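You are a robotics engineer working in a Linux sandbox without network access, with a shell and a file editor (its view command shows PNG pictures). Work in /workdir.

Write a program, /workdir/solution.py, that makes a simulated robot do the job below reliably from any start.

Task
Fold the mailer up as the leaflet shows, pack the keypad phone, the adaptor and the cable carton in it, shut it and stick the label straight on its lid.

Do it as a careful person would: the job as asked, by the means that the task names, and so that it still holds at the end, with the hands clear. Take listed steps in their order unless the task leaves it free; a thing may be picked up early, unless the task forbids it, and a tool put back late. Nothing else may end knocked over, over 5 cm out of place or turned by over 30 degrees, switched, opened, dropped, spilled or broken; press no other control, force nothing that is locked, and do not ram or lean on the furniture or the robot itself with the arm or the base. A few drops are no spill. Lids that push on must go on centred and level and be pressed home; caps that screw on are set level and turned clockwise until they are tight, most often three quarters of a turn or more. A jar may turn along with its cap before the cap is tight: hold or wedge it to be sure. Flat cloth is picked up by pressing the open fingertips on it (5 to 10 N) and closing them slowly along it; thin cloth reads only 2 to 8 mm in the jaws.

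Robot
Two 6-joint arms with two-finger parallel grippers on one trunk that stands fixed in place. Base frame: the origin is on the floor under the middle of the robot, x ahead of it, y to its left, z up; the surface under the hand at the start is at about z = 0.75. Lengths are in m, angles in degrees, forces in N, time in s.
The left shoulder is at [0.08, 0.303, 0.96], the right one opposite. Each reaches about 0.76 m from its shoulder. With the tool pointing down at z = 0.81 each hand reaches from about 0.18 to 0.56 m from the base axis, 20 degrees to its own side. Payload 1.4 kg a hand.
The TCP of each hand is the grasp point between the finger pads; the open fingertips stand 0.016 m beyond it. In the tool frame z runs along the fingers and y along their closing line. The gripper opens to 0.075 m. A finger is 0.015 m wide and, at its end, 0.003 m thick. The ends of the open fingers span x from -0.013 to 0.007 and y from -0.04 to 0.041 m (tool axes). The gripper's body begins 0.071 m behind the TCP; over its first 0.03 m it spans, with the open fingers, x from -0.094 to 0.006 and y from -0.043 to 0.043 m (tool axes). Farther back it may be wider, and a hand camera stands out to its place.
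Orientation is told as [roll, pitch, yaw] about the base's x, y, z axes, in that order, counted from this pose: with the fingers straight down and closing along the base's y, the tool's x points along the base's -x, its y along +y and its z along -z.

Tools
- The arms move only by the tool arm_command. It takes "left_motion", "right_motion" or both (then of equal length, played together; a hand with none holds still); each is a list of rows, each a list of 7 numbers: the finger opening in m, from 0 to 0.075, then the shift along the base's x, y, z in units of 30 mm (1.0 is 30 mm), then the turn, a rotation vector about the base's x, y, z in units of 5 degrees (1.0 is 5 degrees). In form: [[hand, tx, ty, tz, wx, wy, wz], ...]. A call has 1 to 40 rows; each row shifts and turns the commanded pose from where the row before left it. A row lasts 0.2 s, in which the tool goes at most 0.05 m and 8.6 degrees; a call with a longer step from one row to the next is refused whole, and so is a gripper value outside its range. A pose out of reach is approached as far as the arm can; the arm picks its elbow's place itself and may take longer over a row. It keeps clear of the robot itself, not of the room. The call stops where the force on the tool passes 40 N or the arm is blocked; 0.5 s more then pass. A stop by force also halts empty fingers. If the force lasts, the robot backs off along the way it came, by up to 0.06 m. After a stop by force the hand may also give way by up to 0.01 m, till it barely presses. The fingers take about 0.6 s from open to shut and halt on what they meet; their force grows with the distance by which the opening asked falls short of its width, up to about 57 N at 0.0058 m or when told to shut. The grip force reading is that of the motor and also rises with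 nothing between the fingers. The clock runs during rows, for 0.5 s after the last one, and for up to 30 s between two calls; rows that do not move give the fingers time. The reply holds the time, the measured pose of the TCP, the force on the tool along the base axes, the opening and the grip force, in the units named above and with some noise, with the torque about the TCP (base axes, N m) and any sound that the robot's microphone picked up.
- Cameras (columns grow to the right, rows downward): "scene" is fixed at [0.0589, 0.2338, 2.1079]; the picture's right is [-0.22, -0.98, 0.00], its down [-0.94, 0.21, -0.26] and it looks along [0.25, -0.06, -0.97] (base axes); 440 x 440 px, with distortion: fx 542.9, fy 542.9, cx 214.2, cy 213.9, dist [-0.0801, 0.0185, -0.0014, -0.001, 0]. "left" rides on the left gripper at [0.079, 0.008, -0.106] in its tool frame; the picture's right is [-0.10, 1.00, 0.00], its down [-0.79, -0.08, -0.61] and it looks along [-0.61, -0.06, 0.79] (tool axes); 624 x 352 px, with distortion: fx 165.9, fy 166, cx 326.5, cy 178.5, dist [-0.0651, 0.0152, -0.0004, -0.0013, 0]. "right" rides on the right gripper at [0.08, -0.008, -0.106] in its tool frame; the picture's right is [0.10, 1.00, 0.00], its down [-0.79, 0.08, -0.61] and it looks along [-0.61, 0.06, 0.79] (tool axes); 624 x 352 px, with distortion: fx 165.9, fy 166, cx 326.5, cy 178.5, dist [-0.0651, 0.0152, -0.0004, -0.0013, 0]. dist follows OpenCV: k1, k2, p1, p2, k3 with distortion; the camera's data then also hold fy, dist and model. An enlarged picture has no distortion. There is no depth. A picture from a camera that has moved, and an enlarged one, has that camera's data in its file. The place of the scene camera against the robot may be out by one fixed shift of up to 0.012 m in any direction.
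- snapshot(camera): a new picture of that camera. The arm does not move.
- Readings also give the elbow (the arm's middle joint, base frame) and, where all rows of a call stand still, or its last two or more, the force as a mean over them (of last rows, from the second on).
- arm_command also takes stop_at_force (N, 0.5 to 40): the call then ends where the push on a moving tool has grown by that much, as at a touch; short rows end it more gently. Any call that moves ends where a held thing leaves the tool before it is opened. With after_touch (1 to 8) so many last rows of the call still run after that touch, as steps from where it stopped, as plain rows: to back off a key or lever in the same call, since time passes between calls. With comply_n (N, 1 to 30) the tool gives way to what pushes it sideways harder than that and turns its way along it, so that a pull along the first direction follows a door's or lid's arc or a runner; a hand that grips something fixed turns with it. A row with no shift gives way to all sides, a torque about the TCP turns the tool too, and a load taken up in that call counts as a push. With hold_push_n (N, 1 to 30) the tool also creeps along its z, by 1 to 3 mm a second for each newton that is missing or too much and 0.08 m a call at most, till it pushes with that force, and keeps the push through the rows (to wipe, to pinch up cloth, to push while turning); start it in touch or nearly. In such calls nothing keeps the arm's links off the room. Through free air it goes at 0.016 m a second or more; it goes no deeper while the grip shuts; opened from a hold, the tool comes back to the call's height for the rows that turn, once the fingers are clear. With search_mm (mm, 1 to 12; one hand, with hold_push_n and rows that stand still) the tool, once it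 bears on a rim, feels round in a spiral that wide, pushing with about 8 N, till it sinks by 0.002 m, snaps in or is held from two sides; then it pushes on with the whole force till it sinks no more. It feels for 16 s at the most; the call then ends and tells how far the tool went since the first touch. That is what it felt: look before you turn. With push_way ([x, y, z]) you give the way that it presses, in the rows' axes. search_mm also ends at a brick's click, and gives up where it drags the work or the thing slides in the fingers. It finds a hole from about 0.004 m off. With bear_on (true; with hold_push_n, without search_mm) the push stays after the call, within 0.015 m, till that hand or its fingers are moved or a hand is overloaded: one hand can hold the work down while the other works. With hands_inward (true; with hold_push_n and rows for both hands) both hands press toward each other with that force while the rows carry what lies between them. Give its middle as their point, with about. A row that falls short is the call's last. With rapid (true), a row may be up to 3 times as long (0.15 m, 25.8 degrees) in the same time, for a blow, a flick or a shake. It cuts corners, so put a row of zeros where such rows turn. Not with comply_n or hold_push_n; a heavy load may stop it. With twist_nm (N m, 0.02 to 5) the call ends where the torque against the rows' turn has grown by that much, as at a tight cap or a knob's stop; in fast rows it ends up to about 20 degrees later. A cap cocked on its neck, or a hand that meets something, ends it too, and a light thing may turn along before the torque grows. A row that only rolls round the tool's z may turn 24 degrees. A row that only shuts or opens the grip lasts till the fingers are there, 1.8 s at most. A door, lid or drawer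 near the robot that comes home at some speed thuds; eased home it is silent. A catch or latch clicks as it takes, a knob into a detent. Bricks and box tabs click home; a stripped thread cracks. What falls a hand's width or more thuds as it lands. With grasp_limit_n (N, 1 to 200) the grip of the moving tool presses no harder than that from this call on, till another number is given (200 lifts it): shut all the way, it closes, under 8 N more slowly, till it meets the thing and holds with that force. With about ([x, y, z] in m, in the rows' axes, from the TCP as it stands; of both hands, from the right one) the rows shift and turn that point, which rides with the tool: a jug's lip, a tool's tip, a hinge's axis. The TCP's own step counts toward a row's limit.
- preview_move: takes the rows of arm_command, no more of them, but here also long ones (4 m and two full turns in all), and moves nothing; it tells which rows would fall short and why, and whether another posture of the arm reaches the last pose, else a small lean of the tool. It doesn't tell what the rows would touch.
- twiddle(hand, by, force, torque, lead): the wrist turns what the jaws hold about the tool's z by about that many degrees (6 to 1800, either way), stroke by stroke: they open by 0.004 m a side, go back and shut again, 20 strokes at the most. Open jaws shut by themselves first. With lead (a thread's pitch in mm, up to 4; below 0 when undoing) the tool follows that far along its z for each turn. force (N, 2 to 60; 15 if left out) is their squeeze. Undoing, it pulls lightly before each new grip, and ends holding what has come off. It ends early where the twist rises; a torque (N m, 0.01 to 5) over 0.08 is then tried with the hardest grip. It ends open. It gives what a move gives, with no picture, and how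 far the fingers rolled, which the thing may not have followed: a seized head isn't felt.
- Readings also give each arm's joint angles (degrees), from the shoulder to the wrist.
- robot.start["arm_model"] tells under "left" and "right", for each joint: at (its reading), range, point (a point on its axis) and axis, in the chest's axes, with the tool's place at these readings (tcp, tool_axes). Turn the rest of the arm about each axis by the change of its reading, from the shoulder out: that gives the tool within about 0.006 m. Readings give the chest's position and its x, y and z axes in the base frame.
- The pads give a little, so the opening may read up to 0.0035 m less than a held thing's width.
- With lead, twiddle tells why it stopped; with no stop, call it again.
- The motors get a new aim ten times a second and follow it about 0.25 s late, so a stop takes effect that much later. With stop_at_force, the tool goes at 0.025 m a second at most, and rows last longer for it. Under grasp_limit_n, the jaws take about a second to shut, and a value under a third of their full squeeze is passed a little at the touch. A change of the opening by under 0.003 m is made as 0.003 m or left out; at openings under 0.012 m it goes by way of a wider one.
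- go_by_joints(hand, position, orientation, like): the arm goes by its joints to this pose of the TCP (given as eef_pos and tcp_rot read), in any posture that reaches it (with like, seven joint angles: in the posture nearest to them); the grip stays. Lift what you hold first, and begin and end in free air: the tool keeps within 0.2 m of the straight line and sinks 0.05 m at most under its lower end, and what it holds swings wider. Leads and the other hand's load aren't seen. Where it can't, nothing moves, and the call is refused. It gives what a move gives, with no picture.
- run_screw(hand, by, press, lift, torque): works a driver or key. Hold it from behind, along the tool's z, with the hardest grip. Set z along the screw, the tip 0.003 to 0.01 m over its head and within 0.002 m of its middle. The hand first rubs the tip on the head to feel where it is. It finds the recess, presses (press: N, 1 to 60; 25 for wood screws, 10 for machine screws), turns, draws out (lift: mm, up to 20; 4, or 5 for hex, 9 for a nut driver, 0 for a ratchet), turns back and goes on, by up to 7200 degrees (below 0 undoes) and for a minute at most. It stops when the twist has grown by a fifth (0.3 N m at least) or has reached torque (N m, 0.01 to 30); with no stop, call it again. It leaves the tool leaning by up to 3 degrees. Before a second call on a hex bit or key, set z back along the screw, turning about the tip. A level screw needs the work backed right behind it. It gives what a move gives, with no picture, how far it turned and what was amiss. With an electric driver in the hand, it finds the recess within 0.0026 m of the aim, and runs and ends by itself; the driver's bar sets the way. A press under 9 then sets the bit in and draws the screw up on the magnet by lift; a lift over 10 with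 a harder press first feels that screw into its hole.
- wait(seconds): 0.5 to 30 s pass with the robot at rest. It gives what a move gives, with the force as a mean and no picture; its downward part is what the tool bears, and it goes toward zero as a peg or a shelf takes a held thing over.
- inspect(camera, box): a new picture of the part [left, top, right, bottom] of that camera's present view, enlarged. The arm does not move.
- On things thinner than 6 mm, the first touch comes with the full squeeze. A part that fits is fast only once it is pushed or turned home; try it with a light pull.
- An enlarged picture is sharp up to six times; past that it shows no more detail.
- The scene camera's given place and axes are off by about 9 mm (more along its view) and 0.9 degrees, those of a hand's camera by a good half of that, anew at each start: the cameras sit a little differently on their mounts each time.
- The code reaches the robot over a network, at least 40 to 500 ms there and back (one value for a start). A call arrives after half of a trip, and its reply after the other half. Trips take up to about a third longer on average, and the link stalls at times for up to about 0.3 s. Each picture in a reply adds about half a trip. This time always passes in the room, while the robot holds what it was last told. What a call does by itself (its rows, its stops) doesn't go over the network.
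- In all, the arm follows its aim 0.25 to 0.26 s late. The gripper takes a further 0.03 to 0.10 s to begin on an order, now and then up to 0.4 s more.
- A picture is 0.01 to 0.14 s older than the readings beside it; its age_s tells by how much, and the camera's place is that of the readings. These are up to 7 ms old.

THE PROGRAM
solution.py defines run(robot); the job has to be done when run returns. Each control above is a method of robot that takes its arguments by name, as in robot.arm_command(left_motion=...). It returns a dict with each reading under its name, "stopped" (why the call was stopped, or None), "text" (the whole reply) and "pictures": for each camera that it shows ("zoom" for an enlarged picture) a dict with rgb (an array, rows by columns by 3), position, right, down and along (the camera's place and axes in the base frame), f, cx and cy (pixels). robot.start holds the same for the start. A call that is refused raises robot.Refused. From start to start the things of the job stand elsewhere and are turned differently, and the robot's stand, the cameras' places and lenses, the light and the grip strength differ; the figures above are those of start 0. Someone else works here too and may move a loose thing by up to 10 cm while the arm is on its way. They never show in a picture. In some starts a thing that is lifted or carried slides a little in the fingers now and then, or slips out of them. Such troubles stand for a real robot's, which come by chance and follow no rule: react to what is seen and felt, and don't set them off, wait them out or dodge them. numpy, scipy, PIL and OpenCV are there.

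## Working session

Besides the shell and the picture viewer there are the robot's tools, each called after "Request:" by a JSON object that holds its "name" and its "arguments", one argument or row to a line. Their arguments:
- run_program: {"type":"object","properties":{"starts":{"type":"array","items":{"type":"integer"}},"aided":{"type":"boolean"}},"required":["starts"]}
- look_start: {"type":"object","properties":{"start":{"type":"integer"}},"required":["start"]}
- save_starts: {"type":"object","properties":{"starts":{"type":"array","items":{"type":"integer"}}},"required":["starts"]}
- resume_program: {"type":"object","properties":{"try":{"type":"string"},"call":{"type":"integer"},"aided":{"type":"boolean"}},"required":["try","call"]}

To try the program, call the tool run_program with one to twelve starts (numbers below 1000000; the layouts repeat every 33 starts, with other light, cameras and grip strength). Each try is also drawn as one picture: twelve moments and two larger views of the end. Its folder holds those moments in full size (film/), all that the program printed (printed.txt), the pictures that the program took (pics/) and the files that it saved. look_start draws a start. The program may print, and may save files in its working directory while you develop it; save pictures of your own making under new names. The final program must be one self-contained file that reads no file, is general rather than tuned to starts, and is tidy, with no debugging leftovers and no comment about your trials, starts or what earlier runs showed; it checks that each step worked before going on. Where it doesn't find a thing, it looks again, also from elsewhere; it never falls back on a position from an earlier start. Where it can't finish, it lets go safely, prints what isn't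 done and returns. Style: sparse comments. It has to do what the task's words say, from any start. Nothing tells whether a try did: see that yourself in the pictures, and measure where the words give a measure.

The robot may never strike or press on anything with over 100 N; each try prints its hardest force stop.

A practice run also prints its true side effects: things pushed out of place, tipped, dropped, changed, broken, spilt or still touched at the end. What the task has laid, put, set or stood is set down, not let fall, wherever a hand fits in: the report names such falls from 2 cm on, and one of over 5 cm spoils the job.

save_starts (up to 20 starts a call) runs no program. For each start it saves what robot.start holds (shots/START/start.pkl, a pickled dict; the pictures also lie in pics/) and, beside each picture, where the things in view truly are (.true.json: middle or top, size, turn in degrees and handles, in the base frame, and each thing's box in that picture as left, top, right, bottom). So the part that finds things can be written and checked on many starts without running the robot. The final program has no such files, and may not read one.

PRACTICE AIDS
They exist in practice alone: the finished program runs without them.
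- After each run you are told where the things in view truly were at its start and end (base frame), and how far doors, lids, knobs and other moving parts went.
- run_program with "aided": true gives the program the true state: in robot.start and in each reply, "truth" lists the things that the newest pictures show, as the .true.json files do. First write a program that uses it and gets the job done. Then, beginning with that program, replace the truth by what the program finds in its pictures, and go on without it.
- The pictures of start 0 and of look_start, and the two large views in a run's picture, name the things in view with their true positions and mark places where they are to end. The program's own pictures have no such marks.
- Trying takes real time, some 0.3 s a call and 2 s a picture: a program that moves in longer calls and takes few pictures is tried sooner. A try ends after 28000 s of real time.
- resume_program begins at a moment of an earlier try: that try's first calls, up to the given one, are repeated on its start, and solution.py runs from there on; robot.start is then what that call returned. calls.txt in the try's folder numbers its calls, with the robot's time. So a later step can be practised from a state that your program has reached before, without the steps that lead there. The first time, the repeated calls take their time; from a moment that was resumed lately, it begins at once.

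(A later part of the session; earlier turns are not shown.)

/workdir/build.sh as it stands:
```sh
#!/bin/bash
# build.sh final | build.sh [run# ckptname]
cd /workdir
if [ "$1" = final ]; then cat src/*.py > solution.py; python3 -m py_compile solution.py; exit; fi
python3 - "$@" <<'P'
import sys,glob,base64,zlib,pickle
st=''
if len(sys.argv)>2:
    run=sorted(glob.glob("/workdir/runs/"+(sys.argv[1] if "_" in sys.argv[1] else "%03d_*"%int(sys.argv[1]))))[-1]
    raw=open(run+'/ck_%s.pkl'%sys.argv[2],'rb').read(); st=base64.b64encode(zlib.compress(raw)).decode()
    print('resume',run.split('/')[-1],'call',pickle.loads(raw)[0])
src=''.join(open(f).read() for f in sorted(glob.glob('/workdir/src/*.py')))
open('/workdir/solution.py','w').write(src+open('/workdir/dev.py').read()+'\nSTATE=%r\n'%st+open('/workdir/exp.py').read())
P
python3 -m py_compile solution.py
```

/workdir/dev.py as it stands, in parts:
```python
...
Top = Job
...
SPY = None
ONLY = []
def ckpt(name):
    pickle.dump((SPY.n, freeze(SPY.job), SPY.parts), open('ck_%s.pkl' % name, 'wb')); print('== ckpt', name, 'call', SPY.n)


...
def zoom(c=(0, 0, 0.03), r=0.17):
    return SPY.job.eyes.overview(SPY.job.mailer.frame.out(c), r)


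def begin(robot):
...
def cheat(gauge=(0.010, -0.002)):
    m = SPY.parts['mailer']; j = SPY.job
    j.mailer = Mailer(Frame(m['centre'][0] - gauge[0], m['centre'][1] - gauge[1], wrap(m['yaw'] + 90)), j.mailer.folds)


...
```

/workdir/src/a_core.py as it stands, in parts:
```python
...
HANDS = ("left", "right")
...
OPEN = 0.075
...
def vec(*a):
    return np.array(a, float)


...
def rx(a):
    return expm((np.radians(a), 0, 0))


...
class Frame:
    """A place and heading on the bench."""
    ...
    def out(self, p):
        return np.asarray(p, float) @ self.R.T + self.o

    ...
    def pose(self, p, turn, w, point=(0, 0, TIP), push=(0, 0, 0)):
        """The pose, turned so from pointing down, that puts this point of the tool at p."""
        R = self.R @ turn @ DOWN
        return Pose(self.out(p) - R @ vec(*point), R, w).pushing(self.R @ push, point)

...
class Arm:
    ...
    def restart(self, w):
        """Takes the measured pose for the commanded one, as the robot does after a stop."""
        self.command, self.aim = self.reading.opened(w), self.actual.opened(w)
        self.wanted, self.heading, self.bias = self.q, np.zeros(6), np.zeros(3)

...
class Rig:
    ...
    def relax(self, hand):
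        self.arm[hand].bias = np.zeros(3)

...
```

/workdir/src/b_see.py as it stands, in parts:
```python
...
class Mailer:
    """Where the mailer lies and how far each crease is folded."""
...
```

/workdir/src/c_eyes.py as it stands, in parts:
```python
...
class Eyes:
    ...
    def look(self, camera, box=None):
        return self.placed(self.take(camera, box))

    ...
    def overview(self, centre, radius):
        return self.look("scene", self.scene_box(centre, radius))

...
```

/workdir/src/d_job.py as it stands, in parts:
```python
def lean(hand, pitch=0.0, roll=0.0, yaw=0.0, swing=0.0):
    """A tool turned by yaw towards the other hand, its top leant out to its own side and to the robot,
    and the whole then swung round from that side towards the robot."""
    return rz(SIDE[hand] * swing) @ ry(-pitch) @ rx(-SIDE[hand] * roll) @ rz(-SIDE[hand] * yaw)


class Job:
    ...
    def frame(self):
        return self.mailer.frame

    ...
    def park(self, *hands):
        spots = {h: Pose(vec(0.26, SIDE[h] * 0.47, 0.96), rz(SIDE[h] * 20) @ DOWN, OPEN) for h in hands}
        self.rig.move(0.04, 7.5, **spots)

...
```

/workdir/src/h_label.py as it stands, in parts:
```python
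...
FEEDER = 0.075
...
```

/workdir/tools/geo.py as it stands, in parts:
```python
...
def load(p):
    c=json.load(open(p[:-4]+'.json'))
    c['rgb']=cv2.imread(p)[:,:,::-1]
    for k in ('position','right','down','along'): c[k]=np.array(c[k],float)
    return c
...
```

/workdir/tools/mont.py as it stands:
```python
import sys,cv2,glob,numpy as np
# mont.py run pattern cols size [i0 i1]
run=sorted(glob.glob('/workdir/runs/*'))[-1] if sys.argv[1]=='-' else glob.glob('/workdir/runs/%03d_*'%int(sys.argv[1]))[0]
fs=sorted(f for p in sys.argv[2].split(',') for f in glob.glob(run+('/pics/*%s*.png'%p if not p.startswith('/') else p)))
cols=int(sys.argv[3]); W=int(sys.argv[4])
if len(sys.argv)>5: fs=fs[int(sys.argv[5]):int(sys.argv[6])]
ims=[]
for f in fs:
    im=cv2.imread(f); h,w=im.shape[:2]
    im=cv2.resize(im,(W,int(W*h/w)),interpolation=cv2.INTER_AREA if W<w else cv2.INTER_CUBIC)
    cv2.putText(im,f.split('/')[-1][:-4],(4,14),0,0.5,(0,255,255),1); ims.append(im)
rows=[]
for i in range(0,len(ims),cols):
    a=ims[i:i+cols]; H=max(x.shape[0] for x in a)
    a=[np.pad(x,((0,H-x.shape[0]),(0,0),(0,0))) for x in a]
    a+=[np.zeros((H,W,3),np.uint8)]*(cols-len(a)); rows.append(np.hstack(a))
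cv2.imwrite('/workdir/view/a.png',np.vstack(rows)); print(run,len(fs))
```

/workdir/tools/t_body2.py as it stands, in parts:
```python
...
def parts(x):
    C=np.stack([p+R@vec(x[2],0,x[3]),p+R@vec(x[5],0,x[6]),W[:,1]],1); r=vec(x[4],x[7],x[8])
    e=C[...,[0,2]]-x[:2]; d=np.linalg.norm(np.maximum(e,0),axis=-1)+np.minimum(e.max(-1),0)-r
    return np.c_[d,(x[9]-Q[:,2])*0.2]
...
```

Request:
{"name": "resume_program", "arguments": {
  "try": "068_start22",
  "call": 361,
  "aided": true
}}

```text
start 22: the program ran to its end; ended at 663 s after 16 calls; force stops 0; side effects: mp label is still touched; picture: runs/072_start22/film.png
truly, at the start (base frame, m): mailer middle [0.383, -0.005, 0.751], turned -96.0 degrees; keypad phone middle [0.407, 0.303, 0.758], turned 165.0 degrees; mailer inside top [0.387, -0.005, 0.753], turned -96.0 degrees; adaptor middle [0.557, 0.204, 0.761], turned -84.0 degrees; cable carton middle [0.68, 0.129, 0.759], turned 166.0 degrees; label middle [0.544, -0.313, 0.825], turned -106.0 degrees; mailer right front ear middle [0.287, -0.111, 0.751], turned to -0.0 degrees (shut 90.0, open 0.0); mailer right outer wall middle [0.369, -0.132, 0.751], turned to -0.0 degrees (shut 90.0, open 0.0); mailer right wall top middle [0.365, -0.166, 0.751], turned to 0.0 degrees (shut 90.0, open 0.0); mailer front wall middle [0.299, 0.005, 0.751], turned to -0.0 degrees (shut 90.0, open 0.0); mailer right inner wall middle [0.361, -0.2, 0.751], turned to 0.0 degrees (shut 90.0, open 0.0); mailer right back ear middle [0.454, -0.13, 0.751], turned to 0.0 degrees (shut 90.0, open 0.0); mailer back wall middle [0.468, -0.014, 0.751], turned to -0.0 degrees (shut 90.0, open 0.0); mailer left front ear middle [0.313, 0.12, 0.751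], turned to -0.0 degrees (shut 90.0, open 0.0); mailer left wall top middle [0.401, 0.157, 0.751], turned to 0.0 degrees (shut 90.0, open 0.0); mailer left inner wall middle [0.405, 0.191, 0.751], turned to 0.0 degrees (shut 90.0, open 0.0)
truly, at the end (base frame, m): mailer middle [0.4, 0.098, 0.751], turned -91.0 degrees; keypad phone middle [0.407, 0.303, 0.758], turned 165.0 degrees; adaptor middle [0.557, 0.204, 0.761], turned -84.0 degrees; cable carton middle [0.68, 0.129, 0.759], turned 166.0 degrees; label middle [0.494, -0.304, 0.83], turned -108.0 degrees; label feeder middle [0.542, -0.32, 0.787], turned -108.0 degrees; blue lead middle [0.403, 0.513, 0.752]; green lead middle [0.403, 0.401, 0.752]; mailer right wall top middle [0.398, 0.005, 0.815], turned to 83.6 degrees (shut 90.0, open 0.0); mailer right outer wall middle [0.398, 0.002, 0.783], turned to 89.6 degrees (shut 90.0, open 0.0); blue plug middle [0.511, 0.489, 0.755], turned -90.0 degrees; mailer right inner wall middle [0.398, 0.009, 0.784], turned to 95.7 degrees (shut 90.0, open 0.0); green plug middle [0.512, 0.425, 0.756], turned -90.0 degrees; blue plug middle [0.51, 0.537, 0.754], turned -90.0 degrees; green plug middle [0.512, 0.377, 0.756], turned -90.0 degrees; yellow plug middle [0.514, 0.599, 0.755], turned -90.0 degrees
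truly, parts that move: mailer right front ear turns from 90 (shut) to 0 (open) degrees: -0 at the start, -0 to 89.5 on the way, 89.5 at the end; mailer right outer wall turns from 90 (shut) to 0 (open) degrees: -0 at the start, -0 to 89.6 on the way, 89.6 at the end; mailer right wall top turns from 90 (shut) to 0 (open) degrees: 0 at the start, 0 to 83.6 on the way, 83.6 at the end; mailer front wall turns from 90 (shut) to 0 (open) degrees: -0 at the start, -0 to -0 on the way, -0 at the end; mailer right inner wall turns from 90 (shut) to 0 (open) degrees: 0 at the start, 0 to 95.7 on the way, 95.7 at the end; mailer right back ear turns from 90 (shut) to 0 (open) degrees: 0 at the start, 0 to 0 on the way, 0 at the end; mailer back wall turns from 90 (shut) to 0 (open) degrees: -0 at the start, -0 to -0 on the way, -0 at the end; mailer left front ear turns from 90 (shut) to 0 (open) degrees: -0 at the start, -0 to 89.5 on the way, 89.5 at the end
362 run+6 R[95 -389 139] F[-1 -1 2] w30 m[11 -4 1] 0 
363 follow+5 R[104 -393 87] F[-2 0 3] w30 m[11 -4 1] 0 
364 follow+5 R[100 -395 86] F[1 1 1] w30 m[11 -4 1] 0 
366 follow+5 R[139 -403 81] F[0 0 1] w27 m[11 -4 1] 0 
367 follow+5 R[139 -404 81] F[0 1 1] w27 m[11 -4 1] 0 
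    label [0.544, -0.313, 0.825] -106.0 0 [0.825, 0.826] [0.593, -0.327, 0.787] 0.0 0.027
== ckpt at call 369
370 run+9 R[138 -405 81] F[0 -1 1] w0 m[11 -4 1] 0 
    label [0.545, -0.313, 0.829] -106.0 0 [0.825, 0.833] [0.593, -0.327, 0.787] 54.4 0.0003
372 run+11 R[138 -402 82] F[10 0 -6] w0 m[11 -4 1] 0 
    label [0.545, -0.313, 0.829] -106.0 0 [0.825, 0.833] [0.593, -0.327, 0.787] 55.0 0.0003
373 run+11 R[126 -401 82] F[9 -2 -7] w0 m[11 -4 1] 0 
    label [0.532, -0.311, 0.829] -107.0 0 [0.825, 0.834] [0.581, -0.326, 0.787] 55.1 0.0003
374 run+11 R[110 -398 82] F[8 -1 -5] w0 m[11 -4 1] 0 
    label [0.517, -0.308, 0.829] -107.0 0 [0.825, 0.834] [0.565, -0.323, 0.787] 55.2 0.0003
375 run+11 R[88 -394 83] F[9 -2 -7] w0 m[11 -4 1] 0 
    label [0.494, -0.304, 0.83] -108.0 0 [0.825, 0.834] [0.542, -0.32, 0.787] 55.1 0.0003
== ckpt peeled call 377
```

```bash
cd /workdir; python3 tools/mont.py - zoom 3 520 1 9
```

```text
/workdir/runs/072_start22 6
```

View /workdir/view/a.png

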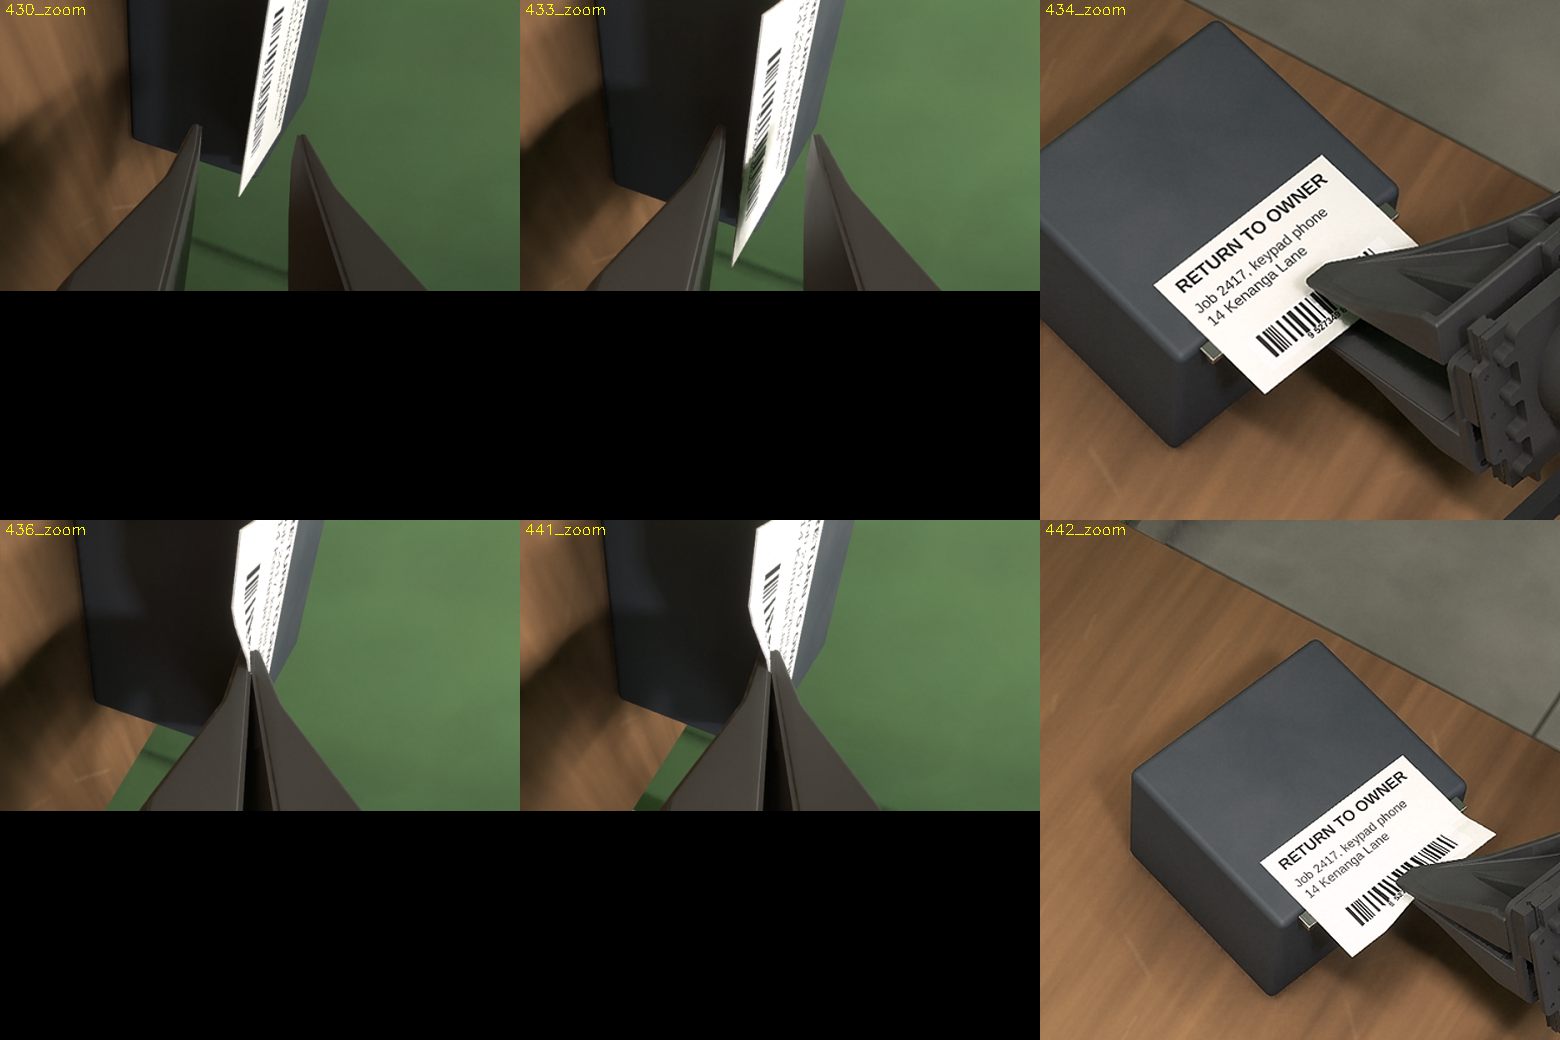

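```bash
cd /workdir; cat > exp.py <<'P'
def lab(t=''):
    l=SPY.parts['label']; print(t,'   label',l['centre'],l['yaw'],l['tilt'],l['foot_top_z'],SPY.parts.get('label feeder',{}).get('centre'),j_.rig.reply['right_grasp_force'],j_.rig.reply['right_width'])
def fresh(robot):
    old=begin(robot); SPY.n=0; j=SPY.job=Top(SPY); j.eyes.scene_error=old.eyes.scene_error
    for h in HANDS: j.arm[h].errors=old.arm[h].errors; j.arm[h].restart(OPEN)
    return j
def run(robot):
    global j_
    j=j_=fresh(robot); ONLY[:]=['zzz']
    L=Frame(.544-.011,-.313+.004,-16); j.label=L; j.mailer=Mailer(L)
    move,follow=j.rig.move,j.rig.follow; Z=FEEDER+.006; c=L.out((0,0,.08)); box=(270,110,400,220)
    def at(z,w=0,b=0,p=70): return L.pose((-.032+.021-b,0,z),lean('right',p,0,-90),w)
    j.park('right')
    move(0.04, 7.5, right=at(Z + 0.06, 0.03, 0.05))
    follow("right", [at(Z+.006, 0.03, 0.04)], 0.02, 0)
    follow("right", [at(Z, 0.028)], 0.01, 1); lab(); ckpt('at')
    move(0.004, rest=3, right=at(Z)); lab(); j.rig.relax('right')
    for z,b,p in ((.008,0,65),(.02,-.004,58),(.035,-.01,50),(.05,-.016,45),(.065,-.02,45)):
        j.rig.move(.008,right=at(Z+z,0,b,p)); lab()
    j.eyes.look('right',box); SPY.wait(seconds=8); lab()
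    j.eyes.overview(c,.12); ckpt('peeled')
P
./build.sh 68 shut
```

```text
resume 068_start22 call 361
```

Request:
{"name": "run_program", "arguments": {
  "starts": [22],
  "aided": true
}}

```text
start 22: the program ran to its end; ended at 30 s after 14 calls; force stops 0; side effects: mp label is still touched; picture: runs/073_start22/film.png
truly, at the start (base frame, m): mailer middle [0.383, -0.005, 0.751], turned -96.0 degrees; keypad phone middle [0.407, 0.303, 0.758], turned 165.0 degrees; mailer inside top [0.387, -0.005, 0.753], turned -96.0 degrees; adaptor middle [0.557, 0.204, 0.761], turned -84.0 degrees; cable carton middle [0.68, 0.129, 0.759], turned 166.0 degrees; label middle [0.544, -0.313, 0.825], turned -106.0 degrees; mailer right front ear middle [0.287, -0.111, 0.751], turned to -0.0 degrees (shut 90.0, open 0.0); mailer right outer wall middle [0.369, -0.132, 0.751], turned to -0.0 degrees (shut 90.0, open 0.0); mailer right wall top middle [0.365, -0.166, 0.751], turned to 0.0 degrees (shut 90.0, open 0.0); mailer front wall middle [0.299, 0.005, 0.751], turned to -0.0 degrees (shut 90.0, open 0.0); mailer right inner wall middle [0.361, -0.2, 0.751], turned to 0.0 degrees (shut 90.0, open 0.0); mailer right back ear middle [0.454, -0.13, 0.751], turned to 0.0 degrees (shut 90.0, open 0.0); mailer back wall middle [0.468, -0.014, 0.751], turned to -0.0 degrees (shut 90.0, open 0.0); mailer left front ear middle [0.313, 0.12, 0.751], turned to -0.0 degrees (shut 90.0, open 0.0); mailer left wall top middle [0.401, 0.157, 0.751], turned to 0.0 degrees (shut 90.0, open 0.0); mailer left inner wall middle [0.405, 0.191, 0.751], turned to 0.0 degrees (shut 90.0, open 0.0)
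truly, at the end (base frame, m): mailer middle [0.383, -0.005, 0.751], turned -96.0 degrees; keypad phone middle [0.407, 0.303, 0.758], turned 165.0 degrees; mailer inside top [0.387, -0.005, 0.753], turned -96.0 degrees; adaptor middle [0.557, 0.204, 0.761], turned -84.0 degrees; cable carton middle [0.68, 0.129, 0.759], turned 166.0 degrees; label middle [0.534, -0.31, 0.839], turned -107.0 degrees; label feeder middle [0.577, -0.325, 0.79], turned -107.0 degrees; mailer right lid wing middle [0.54, -0.131, 0.751], turned to 0.0 degrees (shut 90.0, open 0.0); mailer right inner wall middle [0.361, -0.2, 0.751], turned to 0.0 degrees (shut 90.0, open 0.0); mailer right back ear middle [0.454, -0.13, 0.751], turned to 0.0 degrees (shut 90.0, open 0.0); mailer right wall top middle [0.365, -0.166, 0.751], turned to 0.0 degrees (shut 90.0, open 0.0); mailer right outer wall middle [0.369, -0.132, 0.751], turned to -0.0 degrees (shut 90.0, open 0.0); mailer left front ear middle [0.313, 0.12, 0.751], turned to -0.0 degrees (shut 90.0, open 0.0); mailer left wall top middle [0.401, 0.157, 0.751], turned to 0.0 degrees (shut 90.0, open 0.0); mailer left inner wall middle [0.405, 0.191, 0.751], turned to 0.0 degrees (shut 90.0, open 0.0); mailer left outer wall middle [0.398, 0.122, 0.751], turned to -0.0 degrees (shut 90.0, open 0.0)
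truly, parts that move: mailer right front ear turns from 90 (shut) to 0 (open) degrees: -0 at the start, -0 to -0 on the way, -0 at the end; mailer right outer wall turns from 90 (shut) to 0 (open) degrees: -0 at the start, -0 to -0 on the way, -0 at the end; mailer right wall top turns from 90 (shut) to 0 (open) degrees: 0 at the start, 0 to 0 on the way, 0 at the end; mailer front wall turns from 90 (shut) to 0 (open) degrees: -0 at the start, -0 to -0 on the way, -0 at the end; mailer right inner wall turns from 90 (shut) to 0 (open) degrees: 0 at the start, 0 to 0 on the way, 0 at the end; mailer right back ear turns from 90 (shut) to 0 (open) degrees: 0 at the start, 0 to 0 on the way, 0 at the end; mailer back wall turns from 90 (shut) to 0 (open) degrees: -0 at the start, -0 to -0 on the way, -0 at the end; mailer left front ear turns from 90 (shut) to 0 (open) degrees: -0 at the start, -0 to -0 on the way, -0 at the end
2 run+7 R[-60 0 141] F[-2 -1 1] w30 m[-228 251 1] 10 
3 follow+5 R[-50 1 88] F[-1 1 2] w30 m[-228 251 1] 10 
4 follow+5 R[-10 1 83] F[-1 0 1] w27 m[-228 251 1] 10 
5 follow+5 R[-11 1 80] F[-1 0 2] w27 m[-228 251 1] 10 
    label [0.544, -0.313, 0.825] -106.0 0 [0.825, 0.826] [0.593, -0.327, 0.787] 0.1 0.027
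== ckpt at call 5
6 run+10 R[-12 1 80] F[-4 0 2] w0 m[-228 251 1] 10 
    label [0.544, -0.313, 0.829] -106.0 0 [0.825, 0.833] [0.593, -0.327, 0.787] 54.8 0.0
7 run+12 R[-12 1 82] F[6 1 -6] w0 m[-228 251 1] 10 
    label [0.545, -0.313, 0.83] -106.0 0 [0.825, 0.835] [0.593, -0.327, 0.787] 54.2 0.0
8 run+12 R[-13 1 83] F[7 2 -10] w0 m[-228 251 1] 10 
    label [0.545, -0.312, 0.832] -106.0 0 [0.825, 0.838] [0.592, -0.327, 0.787] 54.7 0.0
9 run+12 R[-14 0 85] F[8 2 -14] w0 m[-228 251 1] 10 
    label [0.543, -0.312, 0.833] -106.0 0 [0.825, 0.841] [0.59, -0.327, 0.787] 54.0 0.0
10 run+12 R[-20 -1 85] F[5 1 -13] w0 m[-228 251 1] 10 
    label [0.538, -0.312, 0.834] -107.0 0 [0.825, 0.843] [0.583, -0.326, 0.787] 53.8 0.0
11 run+12 R[-24 -2 91] F[3 2 -15] w0 m[-228 251 1] 10 
    label [0.534, -0.312, 0.839] -107.0 2 [0.828, 0.849] [0.577, -0.326, 0.79] 54.1 0.0
    label [0.534, -0.31, 0.839] -107.0 2 [0.829, 0.849] [0.577, -0.325, 0.79] 54.1 0.0
== ckpt peeled call 14
```

```bash
cd /workdir; python3 - <<'P'
import pickle,json,glob
n,fr,parts=pickle.load(open('runs/073_start22/ck_peeled.pkl','rb'))
for k,v in parts.items():
    if 'label' in k or 'leaflet' in k or k=='mailer': print(v)
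names=set()
for f in glob.glob('shots/*/pics/*.true.json'):
    d=json.load(open(f))
    for t in d['things']: names.add(t['name'])
print(names, d.keys())
P
tail -20 runs/073_start22/calls.txt | cut -c1-200; python3 tools/mont.py - zoom 2 700
```

```text
{'name': 'mailer', 'centre': [0.383, -0.005, 0.751], 'size': [0.191, 0.108, 0.003], 'yaw': -96.0, 'tilt': 0, 'foot_top_z': [0.75, 0.753]}
{'name': 'label', 'centre': [0.534, -0.31, 0.839], 'size': [0.09, 0.064, 0.0], 'yaw': -107.0, 'tilt': 2, 'foot_top_z': [0.829, 0.849]}
{'name': 'label feeder', 'centre': [0.577, -0.325, 0.79], 'size': [0.12, 0.118, 0.075], 'yaw': -107.0, 'tilt': 2, 'foot_top_z': [0.75, 0.83]}
{'keypad phone', 'label feeder', 'green plug', 'mailer back wall', 'mailer lid', 'blue plug', 'mailer right wall top', 'mailer left lid wing', 'adaptor', 'blue lead', 'green lead', 'mailer left wall top', 'mailer front wall', 'mailer right outer wall', 'yellow plug', 'mailer right inner wall', 'mailer right front ear', 'mailer inside', 'mailer tuck flap', 'mailer left outer wall', 'mailer', 'mailer right back ear', 'mailer left back ear', 'mailer right lid wing', 'label', 'mailer left inner wall', 'cable carton', 'mailer left front ear'} dict_keys(['time_s', 'things'])
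1 2.7 s arm_command
2 6.6 s arm_command
3 8.1 s arm_command
4 9.9 s arm_command
5 10.9 s arm_command
6 13.7 s arm_command
7 14.9 s arm_command
8 16.1 s arm_command
9 17.6 s arm_command
10 19.0 s arm_command
11 20.3 s arm_command
12 20.5 s inspect
13 29.4 s wait
14 29.7 s inspect
/workdir/runs/073_start22 2
```

View /workdir/view/a.png

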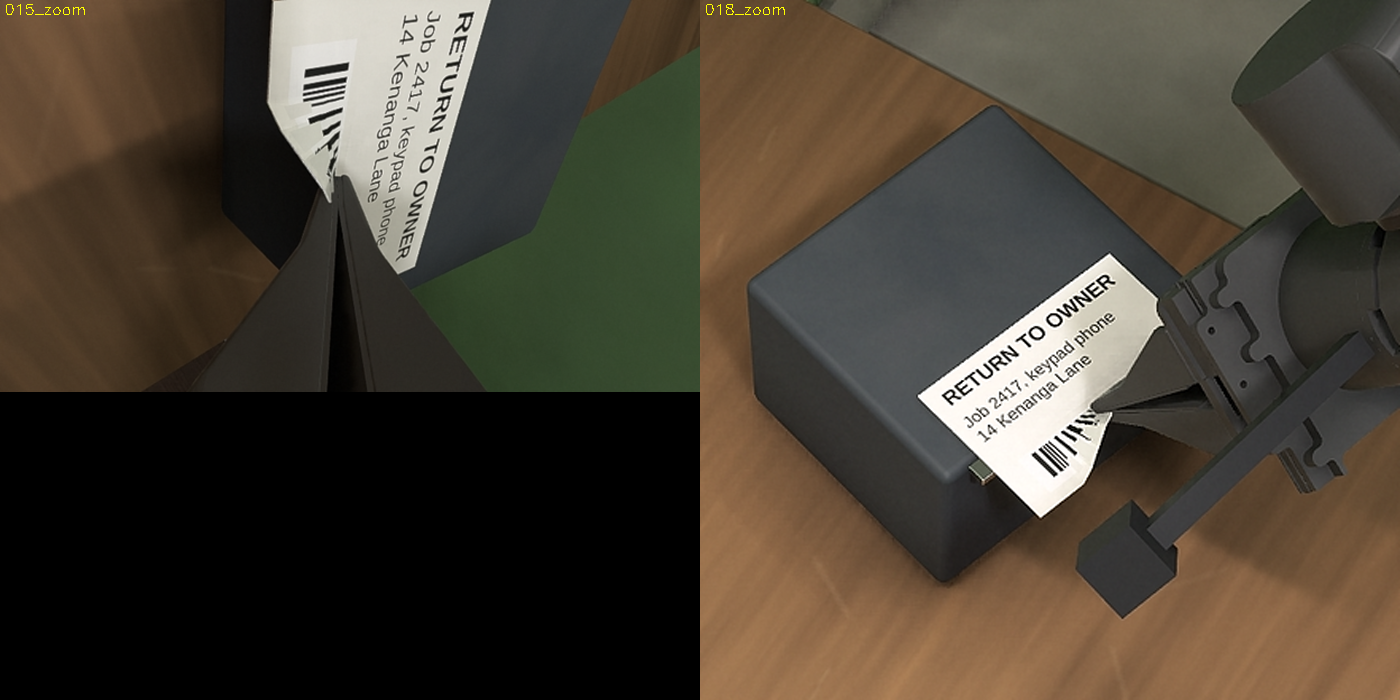

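```bash
cd /workdir; cat > exp.py <<'P'
def lab(t=''):
    l=SPY.parts['label']; print(t,'   label',l['centre'],l['yaw'],l['tilt'],l['foot_top_z'],SPY.parts.get('label feeder',{}).get('centre'),j_.rig.reply['right_grasp_force'],j_.rig.reply['right_width'])
def run(robot):
    global j_
    j=j_=begin(robot); ONLY[:]=['zzz']; L=j.label
    move,follow=j.rig.move,j.rig.follow; Z=FEEDER+.006; c=L.out((0,0,.08)); box=(270,110,400,220)
    def at(z,w=0,b=0,p=70,v=.040,r=0): return L.pose((-.032+.017-b,v,z),rx(r)@lean('right',p,0,-90),w)
    move(0.02, right=[at(Z,.028,.025,v=0),at(Z,.028,.025)])
    follow("right", [at(Z, 0.028)], 0.01, 1); lab(); ckpt('at')
    move(0.004, rest=3, right=at(Z)); lab(); j.rig.relax('right')
    for z,b,p,v,r in ((.008,0,65,.04,5),(.018,-.003,60,.038,12),(.03,-.006,55,.034,20),(.042,-.01,55,.03,25),(.055,-.012,55,.022,30),(.07,-.014,55,.015,30)):
        j.rig.move(.008,right=at(Z+z,0,b,p,v,r)); lab()
    j.eyes.look('right',box); SPY.wait(seconds=2); lab()
    j.eyes.overview(c,.12); ckpt('peeled')
P
./build.sh 73 at
```

```text
resume 073_start22 call 5
```

Request:
{"name": "resume_program", "arguments": {
  "try": "073_start22",
  "call": 5,
  "aided": true
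}}

```text
start 22: the program ran to its end; ended at 32 s after 15 calls; force stops 0; side effects: mp label is still touched; picture: runs/074_start22/film.png
truly, at the start (base frame, m): mailer middle [0.383, -0.005, 0.751], turned -96.0 degrees; keypad phone middle [0.407, 0.303, 0.758], turned 165.0 degrees; mailer inside top [0.387, -0.005, 0.753], turned -96.0 degrees; adaptor middle [0.557, 0.204, 0.761], turned -84.0 degrees; cable carton middle [0.68, 0.129, 0.759], turned 166.0 degrees; label middle [0.544, -0.313, 0.825], turned -106.0 degrees; mailer right front ear middle [0.287, -0.111, 0.751], turned to -0.0 degrees (shut 90.0, open 0.0); mailer right outer wall middle [0.369, -0.132, 0.751], turned to -0.0 degrees (shut 90.0, open 0.0); mailer right wall top middle [0.365, -0.166, 0.751], turned to 0.0 degrees (shut 90.0, open 0.0); mailer front wall middle [0.299, 0.005, 0.751], turned to -0.0 degrees (shut 90.0, open 0.0); mailer right inner wall middle [0.361, -0.2, 0.751], turned to 0.0 degrees (shut 90.0, open 0.0); mailer right back ear middle [0.454, -0.13, 0.751], turned to 0.0 degrees (shut 90.0, open 0.0); mailer back wall middle [0.468, -0.014, 0.751], turned to -0.0 degrees (shut 90.0, open 0.0); mailer left front ear middle [0.313, 0.12, 0.751], turned to -0.0 degrees (shut 90.0, open 0.0); mailer left wall top middle [0.401, 0.157, 0.751], turned to 0.0 degrees (shut 90.0, open 0.0); mailer left inner wall middle [0.405, 0.191, 0.751], turned to 0.0 degrees (shut 90.0, open 0.0)
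truly, at the end (base frame, m): mailer middle [0.383, -0.005, 0.751], turned -96.0 degrees; keypad phone middle [0.407, 0.303, 0.758], turned 165.0 degrees; mailer inside top [0.387, -0.005, 0.753], turned -96.0 degrees; adaptor middle [0.557, 0.204, 0.761], turned -84.0 degrees; cable carton middle [0.68, 0.129, 0.759], turned 166.0 degrees; label middle [0.552, -0.324, 0.868], turned -107.0 degrees; label feeder middle [0.593, -0.327, 0.787], turned -106.0 degrees; mailer right lid wing middle [0.54, -0.131, 0.751], turned to 0.0 degrees (shut 90.0, open 0.0); mailer right back ear middle [0.454, -0.13, 0.751], turned to 0.0 degrees (shut 90.0, open 0.0); mailer right inner wall middle [0.361, -0.2, 0.751], turned to 0.0 degrees (shut 90.0, open 0.0); mailer right wall top middle [0.365, -0.166, 0.751], turned to 0.0 degrees (shut 90.0, open 0.0); mailer right outer wall middle [0.369, -0.132, 0.751], turned to -0.0 degrees (shut 90.0, open 0.0); mailer left front ear middle [0.313, 0.12, 0.751], turned to -0.0 degrees (shut 90.0, open 0.0); mailer left wall top middle [0.401, 0.157, 0.751], turned to 0.0 degrees (shut 90.0, open 0.0); mailer left inner wall middle [0.405, 0.191, 0.751], turned to 0.0 degrees (shut 90.0, open 0.0); mailer left outer wall middle [0.398, 0.122, 0.751], turned to -0.0 degrees (shut 90.0, open 0.0)
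truly, parts that move: mailer right front ear turns from 90 (shut) to 0 (open) degrees: -0 at the start, -0 to -0 on the way, -0 at the end; mailer right outer wall turns from 90 (shut) to 0 (open) degrees: -0 at the start, -0 to -0 on the way, -0 at the end; mailer right wall top turns from 90 (shut) to 0 (open) degrees: 0 at the start, 0 to 0 on the way, 0 at the end; mailer front wall turns from 90 (shut) to 0 (open) degrees: -0 at the start, -0 to -0 on the way, -0 at the end; mailer right inner wall turns from 90 (shut) to 0 (open) degrees: 0 at the start, 0 to 0 on the way, 0 at the end; mailer right back ear turns from 90 (shut) to 0 (open) degrees: 0 at the start, 0 to 0 on the way, 0 at the end; mailer back wall turns from 90 (shut) to 0 (open) degrees: -0 at the start, -0 to -0 on the way, -0 at the end; mailer left front ear turns from 90 (shut) to 0 (open) degrees: -0 at the start, -0 to -0 on the way, -0 at the end
6 run+5 R[-38 41 87] F[-1 -2 0] w27 m[-228 251 1] 10 
7 follow+5 R[-13 41 81] F[-2 0 2] w27 m[-228 251 1] 10 
8 follow+5 R[-17 40 78] F[0 1 -2] w27 m[-228 251 1] 10 
9 follow+5 R[-17 41 79] F[0 0 -2] w27 m[-228 251 1] 10 
10 follow+5 R[-13 41 82] F[-1 1 -1] w27 m[-228 251 1] 10 
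    label [0.544, -0.313, 0.825] -106.0 0 [0.825, 0.826] [0.593, -0.327, 0.787] 0.0 0.027
== ckpt at call 10
11 run+7 R[-15 39 82] F[1 1 0] w0 m[-228 251 1] 10 
    label [0.544, -0.313, 0.829] -106.0 0 [0.825, 0.833] [0.593, -0.327, 0.787] 54.5 0.0
12 run+9 R[-15 39 85] F[1 0 -4] w0 m[-228 251 1] 10 
    label [0.544, -0.313, 0.831] -106.0 0 [0.825, 0.837] [0.593, -0.327, 0.787] 54.1 0.0
13 run+9 R[-15 37 88] F[-1 0 -2] w0 m[-228 251 1] 10 
    label [0.544, -0.314, 0.834] -106.0 0 [0.825, 0.843] [0.593, -0.327, 0.787] 53.8 0.0
14 run+9 R[-14 34 101] F[1 0 -2] w0 m[-228 251 1] 10 
    label [0.544, -0.317, 0.841] -106.0 15 [0.825, 0.858] [0.593, -0.327, 0.787] 54.5 0.0
15 run+9 R[-5 32 120] F[-1 1 -2] w0 m[-228 251 1] 10 
    label [0.555, -0.317, 0.851] -102.0 28 [0.825, 0.877] [0.593, -0.327, 0.787] 54.5 0.0
16 run+9 R[-3 26 135] F[2 0 0] w0 m[-228 251 1] 10 
    label [0.556, -0.319, 0.858] -102.0 38 [0.825, 0.892] [0.593, -0.327, 0.787] 54.3 0.0
17 run+9 R[-2 18 150] F[-1 0 -2] w0 m[-228 251 1] 10 
    label [0.552, -0.324, 0.867] -107.0 49 [0.828, 0.907] [0.593, -0.327, 0.787] 54.5 0.0
    label [0.552, -0.324, 0.868] -107.0 49 [0.828, 0.907] [0.593, -0.327, 0.787] 54.5 0.0
== ckpt peeled call 20
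```

```bash
cd /workdir; python3 tools/mont.py - zoom 2 600
```

```text
/workdir/runs/074_start22 2
```

View /workdir/view/a.png

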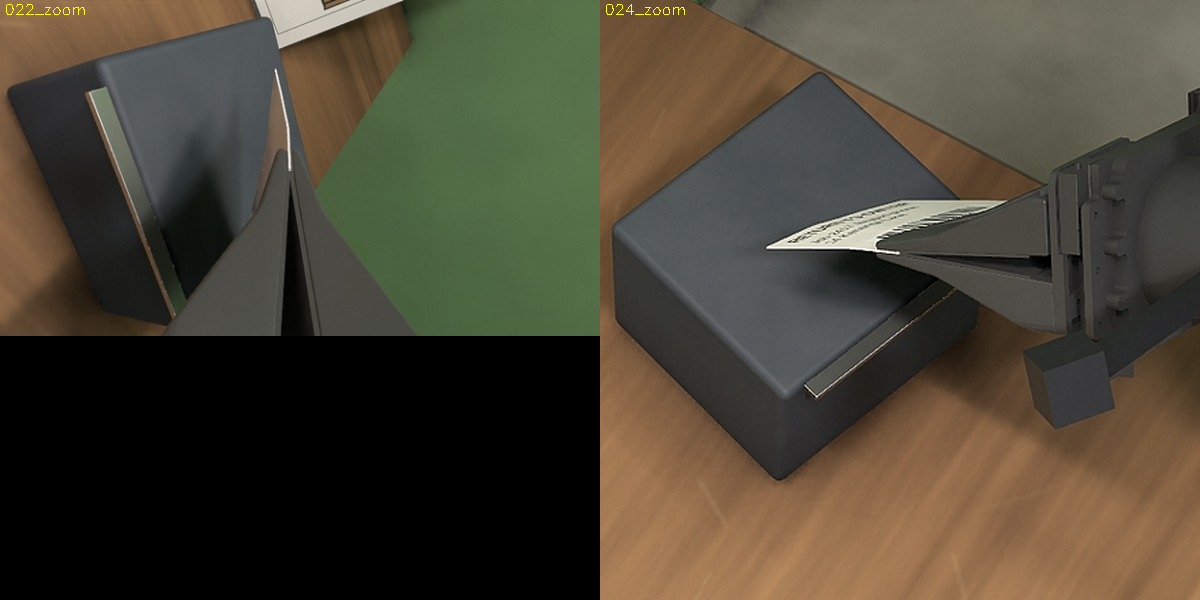

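```bash
cd /workdir; cat > src/h_label.py <<'P'


LABEL = vec(0.064, 0.09)
FEEDER = 0.075
LID = 0.0665
PITCH = 58


class Labeller(Shutter):
    def on_label(self, frame, z, w=0.0, back=0.0, left=0.0, tip=0.0):
        """The right fingers on the near right corner of a label that lies at this height."""
        p = (0.014 - LABEL[0] / 2 - back, 0.007 - LABEL[1] / 2 + left, z)
        return frame.pose(p, rx(-tip) @ lean("right", PITCH, 38, -90), w)

    def peel_label(self, label, z=FEEDER):
        move, follow = self.rig.move, self.rig.follow
        move(0.04, 7.5, right=self.on_label(label, z + 0.06, 0.03, 0.04, -0.01))
        follow("right", [self.on_label(label, z + 0.008, 0.03, 0.03, -0.01)], 0.02, 0)
        follow("right", [self.on_label(label, z + 0.002, 0.028)], 0.01, 1)
        move(0.005, rest=3, right=self.on_label(label, z + 0.002))
        self.rig.relax("right")
P
cat > exp.py <<'P'
def lab(t=''):
    l=SPY.parts['label']; print(t,'   label',l['centre'],l['yaw'],l['tilt'],l['foot_top_z'],SPY.parts.get('label feeder',{}).get('centre'),j_.rig.reply['right_grasp_force'],j_.rig.reply['right_width'])
def run(robot):
    global j_
    j=j_=begin(robot); ONLY[:]=['zzz']
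    cheat((.011,-.004)); L=Frame(.544-.011,-.313+.004,-16); j.label=L
    move,follow=j.rig.move,j.rig.follow; Z=FEEDER+.007; c=L.out((0,0,.08)); box=(246,70,426,210)
    move(0.04, 7.5, right=j.on_label(L, Z + 0.06, 0.03, 0.04, -0.01)); j.eyes.look('right',box)
    j.peel_label(L,Z); lab(); j.eyes.look('right',box)
    for z,b,l,t in ((.01,0,0,0),(.022,-.003,.003,5),(.036,-.006,.008,10),(.05,-.008,.014,14),(.065,-.01,.02,14),(.08,-.01,.026,10),(.1,0,.03,0)):
        move(.008,right=j.on_label(L,Z+z,0,b,l,t)); lab()
    j.eyes.overview(c,.12)
    B=Frame(*j.frame.out((0,-.005,0))[:2],j.frame.yaw)
    move(.03,right=[j.on_label(B,.16),j.on_label(B,LID+.05)]); lab(); j.eyes.look('right',box); zoom((0,0,.07),.12); ckpt('over')
P
./build.sh 68 shut
```

```text
resume 068_start22 call 361
```

Request:
{"name": "resume_program", "arguments": {
  "try": "068_start22",
  "call": 361,
  "aided": true
}}

```text
start 22: the program ran to its end; ended at 671 s after 20 calls; force stops 0; side effects: mp label is still touched; picture: runs/075_start22/film.png
truly, at the start (base frame, m): mailer middle [0.383, -0.005, 0.751], turned -96.0 degrees; keypad phone middle [0.407, 0.303, 0.758], turned 165.0 degrees; mailer inside top [0.387, -0.005, 0.753], turned -96.0 degrees; adaptor middle [0.557, 0.204, 0.761], turned -84.0 degrees; cable carton middle [0.68, 0.129, 0.759], turned 166.0 degrees; label middle [0.544, -0.313, 0.825], turned -106.0 degrees; mailer right front ear middle [0.287, -0.111, 0.751], turned to -0.0 degrees (shut 90.0, open 0.0); mailer right outer wall middle [0.369, -0.132, 0.751], turned to -0.0 degrees (shut 90.0, open 0.0); mailer right wall top middle [0.365, -0.166, 0.751], turned to 0.0 degrees (shut 90.0, open 0.0); mailer front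 wall middle [0.299, 0.005, 0.751], turned to -0.0 degrees (shut 90.0, open 0.0); mailer right inner wall middle [0.361, -0.2, 0.751], turned to 0.0 degrees (shut 90.0, open 0.0); mailer right back ear middle [0.454, -0.13, 0.751], turned to 0.0 degrees (shut 90.0, open 0.0); mailer back wall middle [0.468, -0.014, 0.751], turned to -0.0 degrees (shut 90.0, open 0.0); mailer left front ear middle [0.313, 0.12, 0.751], turned to -0.0 degrees (shut 90.0, open 0.0); mailer left wall top middle [0.401, 0.157, 0.751], turned to 0.0 degrees (shut 90.0, open 0.0); mailer left inner wall middle [0.405, 0.191, 0.751], turned to 0.0 degrees (shut 90.0, open 0.0)
truly, at the end (base frame, m): mailer middle [0.4, 0.098, 0.751], turned -91.0 degrees; keypad phone middle [0.407, 0.303, 0.758], turned 165.0 degrees; adaptor middle [0.557, 0.204, 0.761], turned -84.0 degrees; cable carton middle [0.68, 0.129, 0.759], turned 166.0 degrees; label middle [0.398, 0.094, 0.845], turned -87.0 degrees; mailer right wall top middle [0.398, 0.005, 0.815], turned to 83.6 degrees (shut 90.0, open 0.0); mailer lid middle [0.4, 0.098, 0.812], turned to 91.5 degrees (shut 90.0, open 0.0); mailer right lid wing middle [0.4, 0.014, 0.789], turned to 91.7 degrees (shut 90.0, open 0.0); mailer right inner wall middle [0.398, 0.009, 0.784], turned to 95.7 degrees (shut 90.0, open 0.0); mailer right outer wall middle [0.398, 0.002, 0.783], turned to 89.6 degrees (shut 90.0, open 0.0); mailer front wall middle [0.345, 0.099, 0.783], turned to 89.3 degrees (shut 90.0, open 0.0); mailer tuck flap middle [0.348, 0.099, 0.782], turned to 88.1 degrees (shut 90.0, open 0.0); mailer back wall middle [0.453, 0.097, 0.783], turned to 91.0 degrees (shut 90.0, open 0.0); mailer left wall top middle [0.401, 0.191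, 0.815], turned to 84.3 degrees (shut 90.0, open 0.0); mailer left lid wing middle [0.402, 0.181, 0.789], turned to 94.1 degrees (shut 90.0, open 0.0); mailer left inner wall middle [0.401, 0.187, 0.784], turned to 95.0 degrees (shut 90.0, open 0.0)
truly, parts that move: mailer right front ear turns from 90 (shut) to 0 (open) degrees: -0 at the start, -0 to -0 on the way, -0 at the end; mailer right outer wall turns from 90 (shut) to 0 (open) degrees: -0 at the start, -0 to 89.6 on the way, 89.6 at the end; mailer right wall top turns from 90 (shut) to 0 (open) degrees: 0 at the start, 0 to 83.6 on the way, 83.6 at the end; mailer front wall turns from 90 (shut) to 0 (open) degrees: -0 at the start, -0 to 89.3 on the way, 89.3 at the end; mailer right inner wall turns from 90 (shut) to 0 (open) degrees: 0 at the start, 0 to 95.7 on the way, 95.7 at the end; mailer right back ear turns from 90 (shut) to 0 (open) degrees: 0 at the start, 0 to 0 on the way, 0 at the end; mailer back wall turns from 90 (shut) to 0 (open) degrees: -0 at the start, -0 to 91 on the way, 91 at the end; mailer left front ear turns from 90 (shut) to 0 (open) degrees: -0 at the start, -0 to 89.5 on the way, 89.5 at the end
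362 run+5 R[85 -437 141] F[0 -1 2] w30 m[11 -4 1] 0 
364 peel_labe+2 R[85 -437 141] F[-1 0 1] w30 m[11 -4 1] 0 
365 follow+5 R[93 -441 89] F[-2 1 1] w30 m[11 -4 1] 0 
366 follow+5 R[95 -443 91] F[0 0 1] w30 m[11 -4 1] 0 
367 follow+5 R[93 -443 90] F[2 0 -1] w30 m[11 -4 1] 0 
368 follow+5 R[125 -440 83] F[0 0 0] w27 m[11 -4 1] 0 
369 peel_labe+5 R[126 -440 83] F[-1 0 1] w0 m[11 -4 1] 0 
    label [0.545, -0.313, 0.831] -106.0 0 [0.825, 0.837] [0.593, -0.327, 0.787] 52.0 0.0
371 run+8 R[126 -440 85] F[0 -1 -4] w0 m[11 -4 1] 0 
    label [0.546, -0.313, 0.832] -106.0 0 [0.825, 0.838] [0.593, -0.327, 0.787] 51.6 0.0
372 run+8 R[127 -438 92] F[-3 -2 -2] w0 m[11 -4 1] 0 
    label [0.546, -0.313, 0.835] -106.0 8 [0.825, 0.845] [0.593, -0.327, 0.787] 52.1 0.0
373 run+8 R[135 -434 117] F[-1 1 -2] w0 m[11 -4 1] 0 
    label [0.552, -0.31, 0.849] -106.0 32 [0.825, 0.872] [0.593, -0.327, 0.787] 52.0 0.0
374 run+8 R[138 -428 132] F[2 -1 -2] w0 m[11 -4 1] 0 
    label [0.552, -0.306, 0.856] -103.0 41 [0.825, 0.887] [0.593, -0.327, 0.787] 51.6 0.0
375 run+8 R[142 -421 146] F[0 0 -1] w0 m[11 -4 1] 0 
    label [0.555, -0.3, 0.869] -102.0 41 [0.838, 0.901] [0.593, -0.327, 0.787] 52.1 0.0
376 run+8 R[143 -416 159] F[1 -1 -2] w0 m[11 -4 1] 0 
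    label [0.557, -0.293, 0.884] -102.0 41 [0.854, 0.914] [0.593, -0.327, 0.787] 52.3 0.0
377 run+8 R[134 -410 178] F[2 -1 -1] w0 m[11 -4 1] 0 
    label [0.548, -0.282, 0.91] -102.0 38 [0.887, 0.933] [0.593, -0.327, 0.787] 52.6 0.0
379 run+11 R[-17 -40 113] F[0 0 2] w0 m[11 -4 1] 0 
    label [0.398, 0.094, 0.844] -86.0 39 [0.819, 0.868] [0.593, -0.327, 0.787] 51.8 0.0
== ckpt over call 381
```

```bash
cd /workdir; python3 tools/mont.py - zoom 3 500 1 9
```

```text
/workdir/runs/075_start22 5
```

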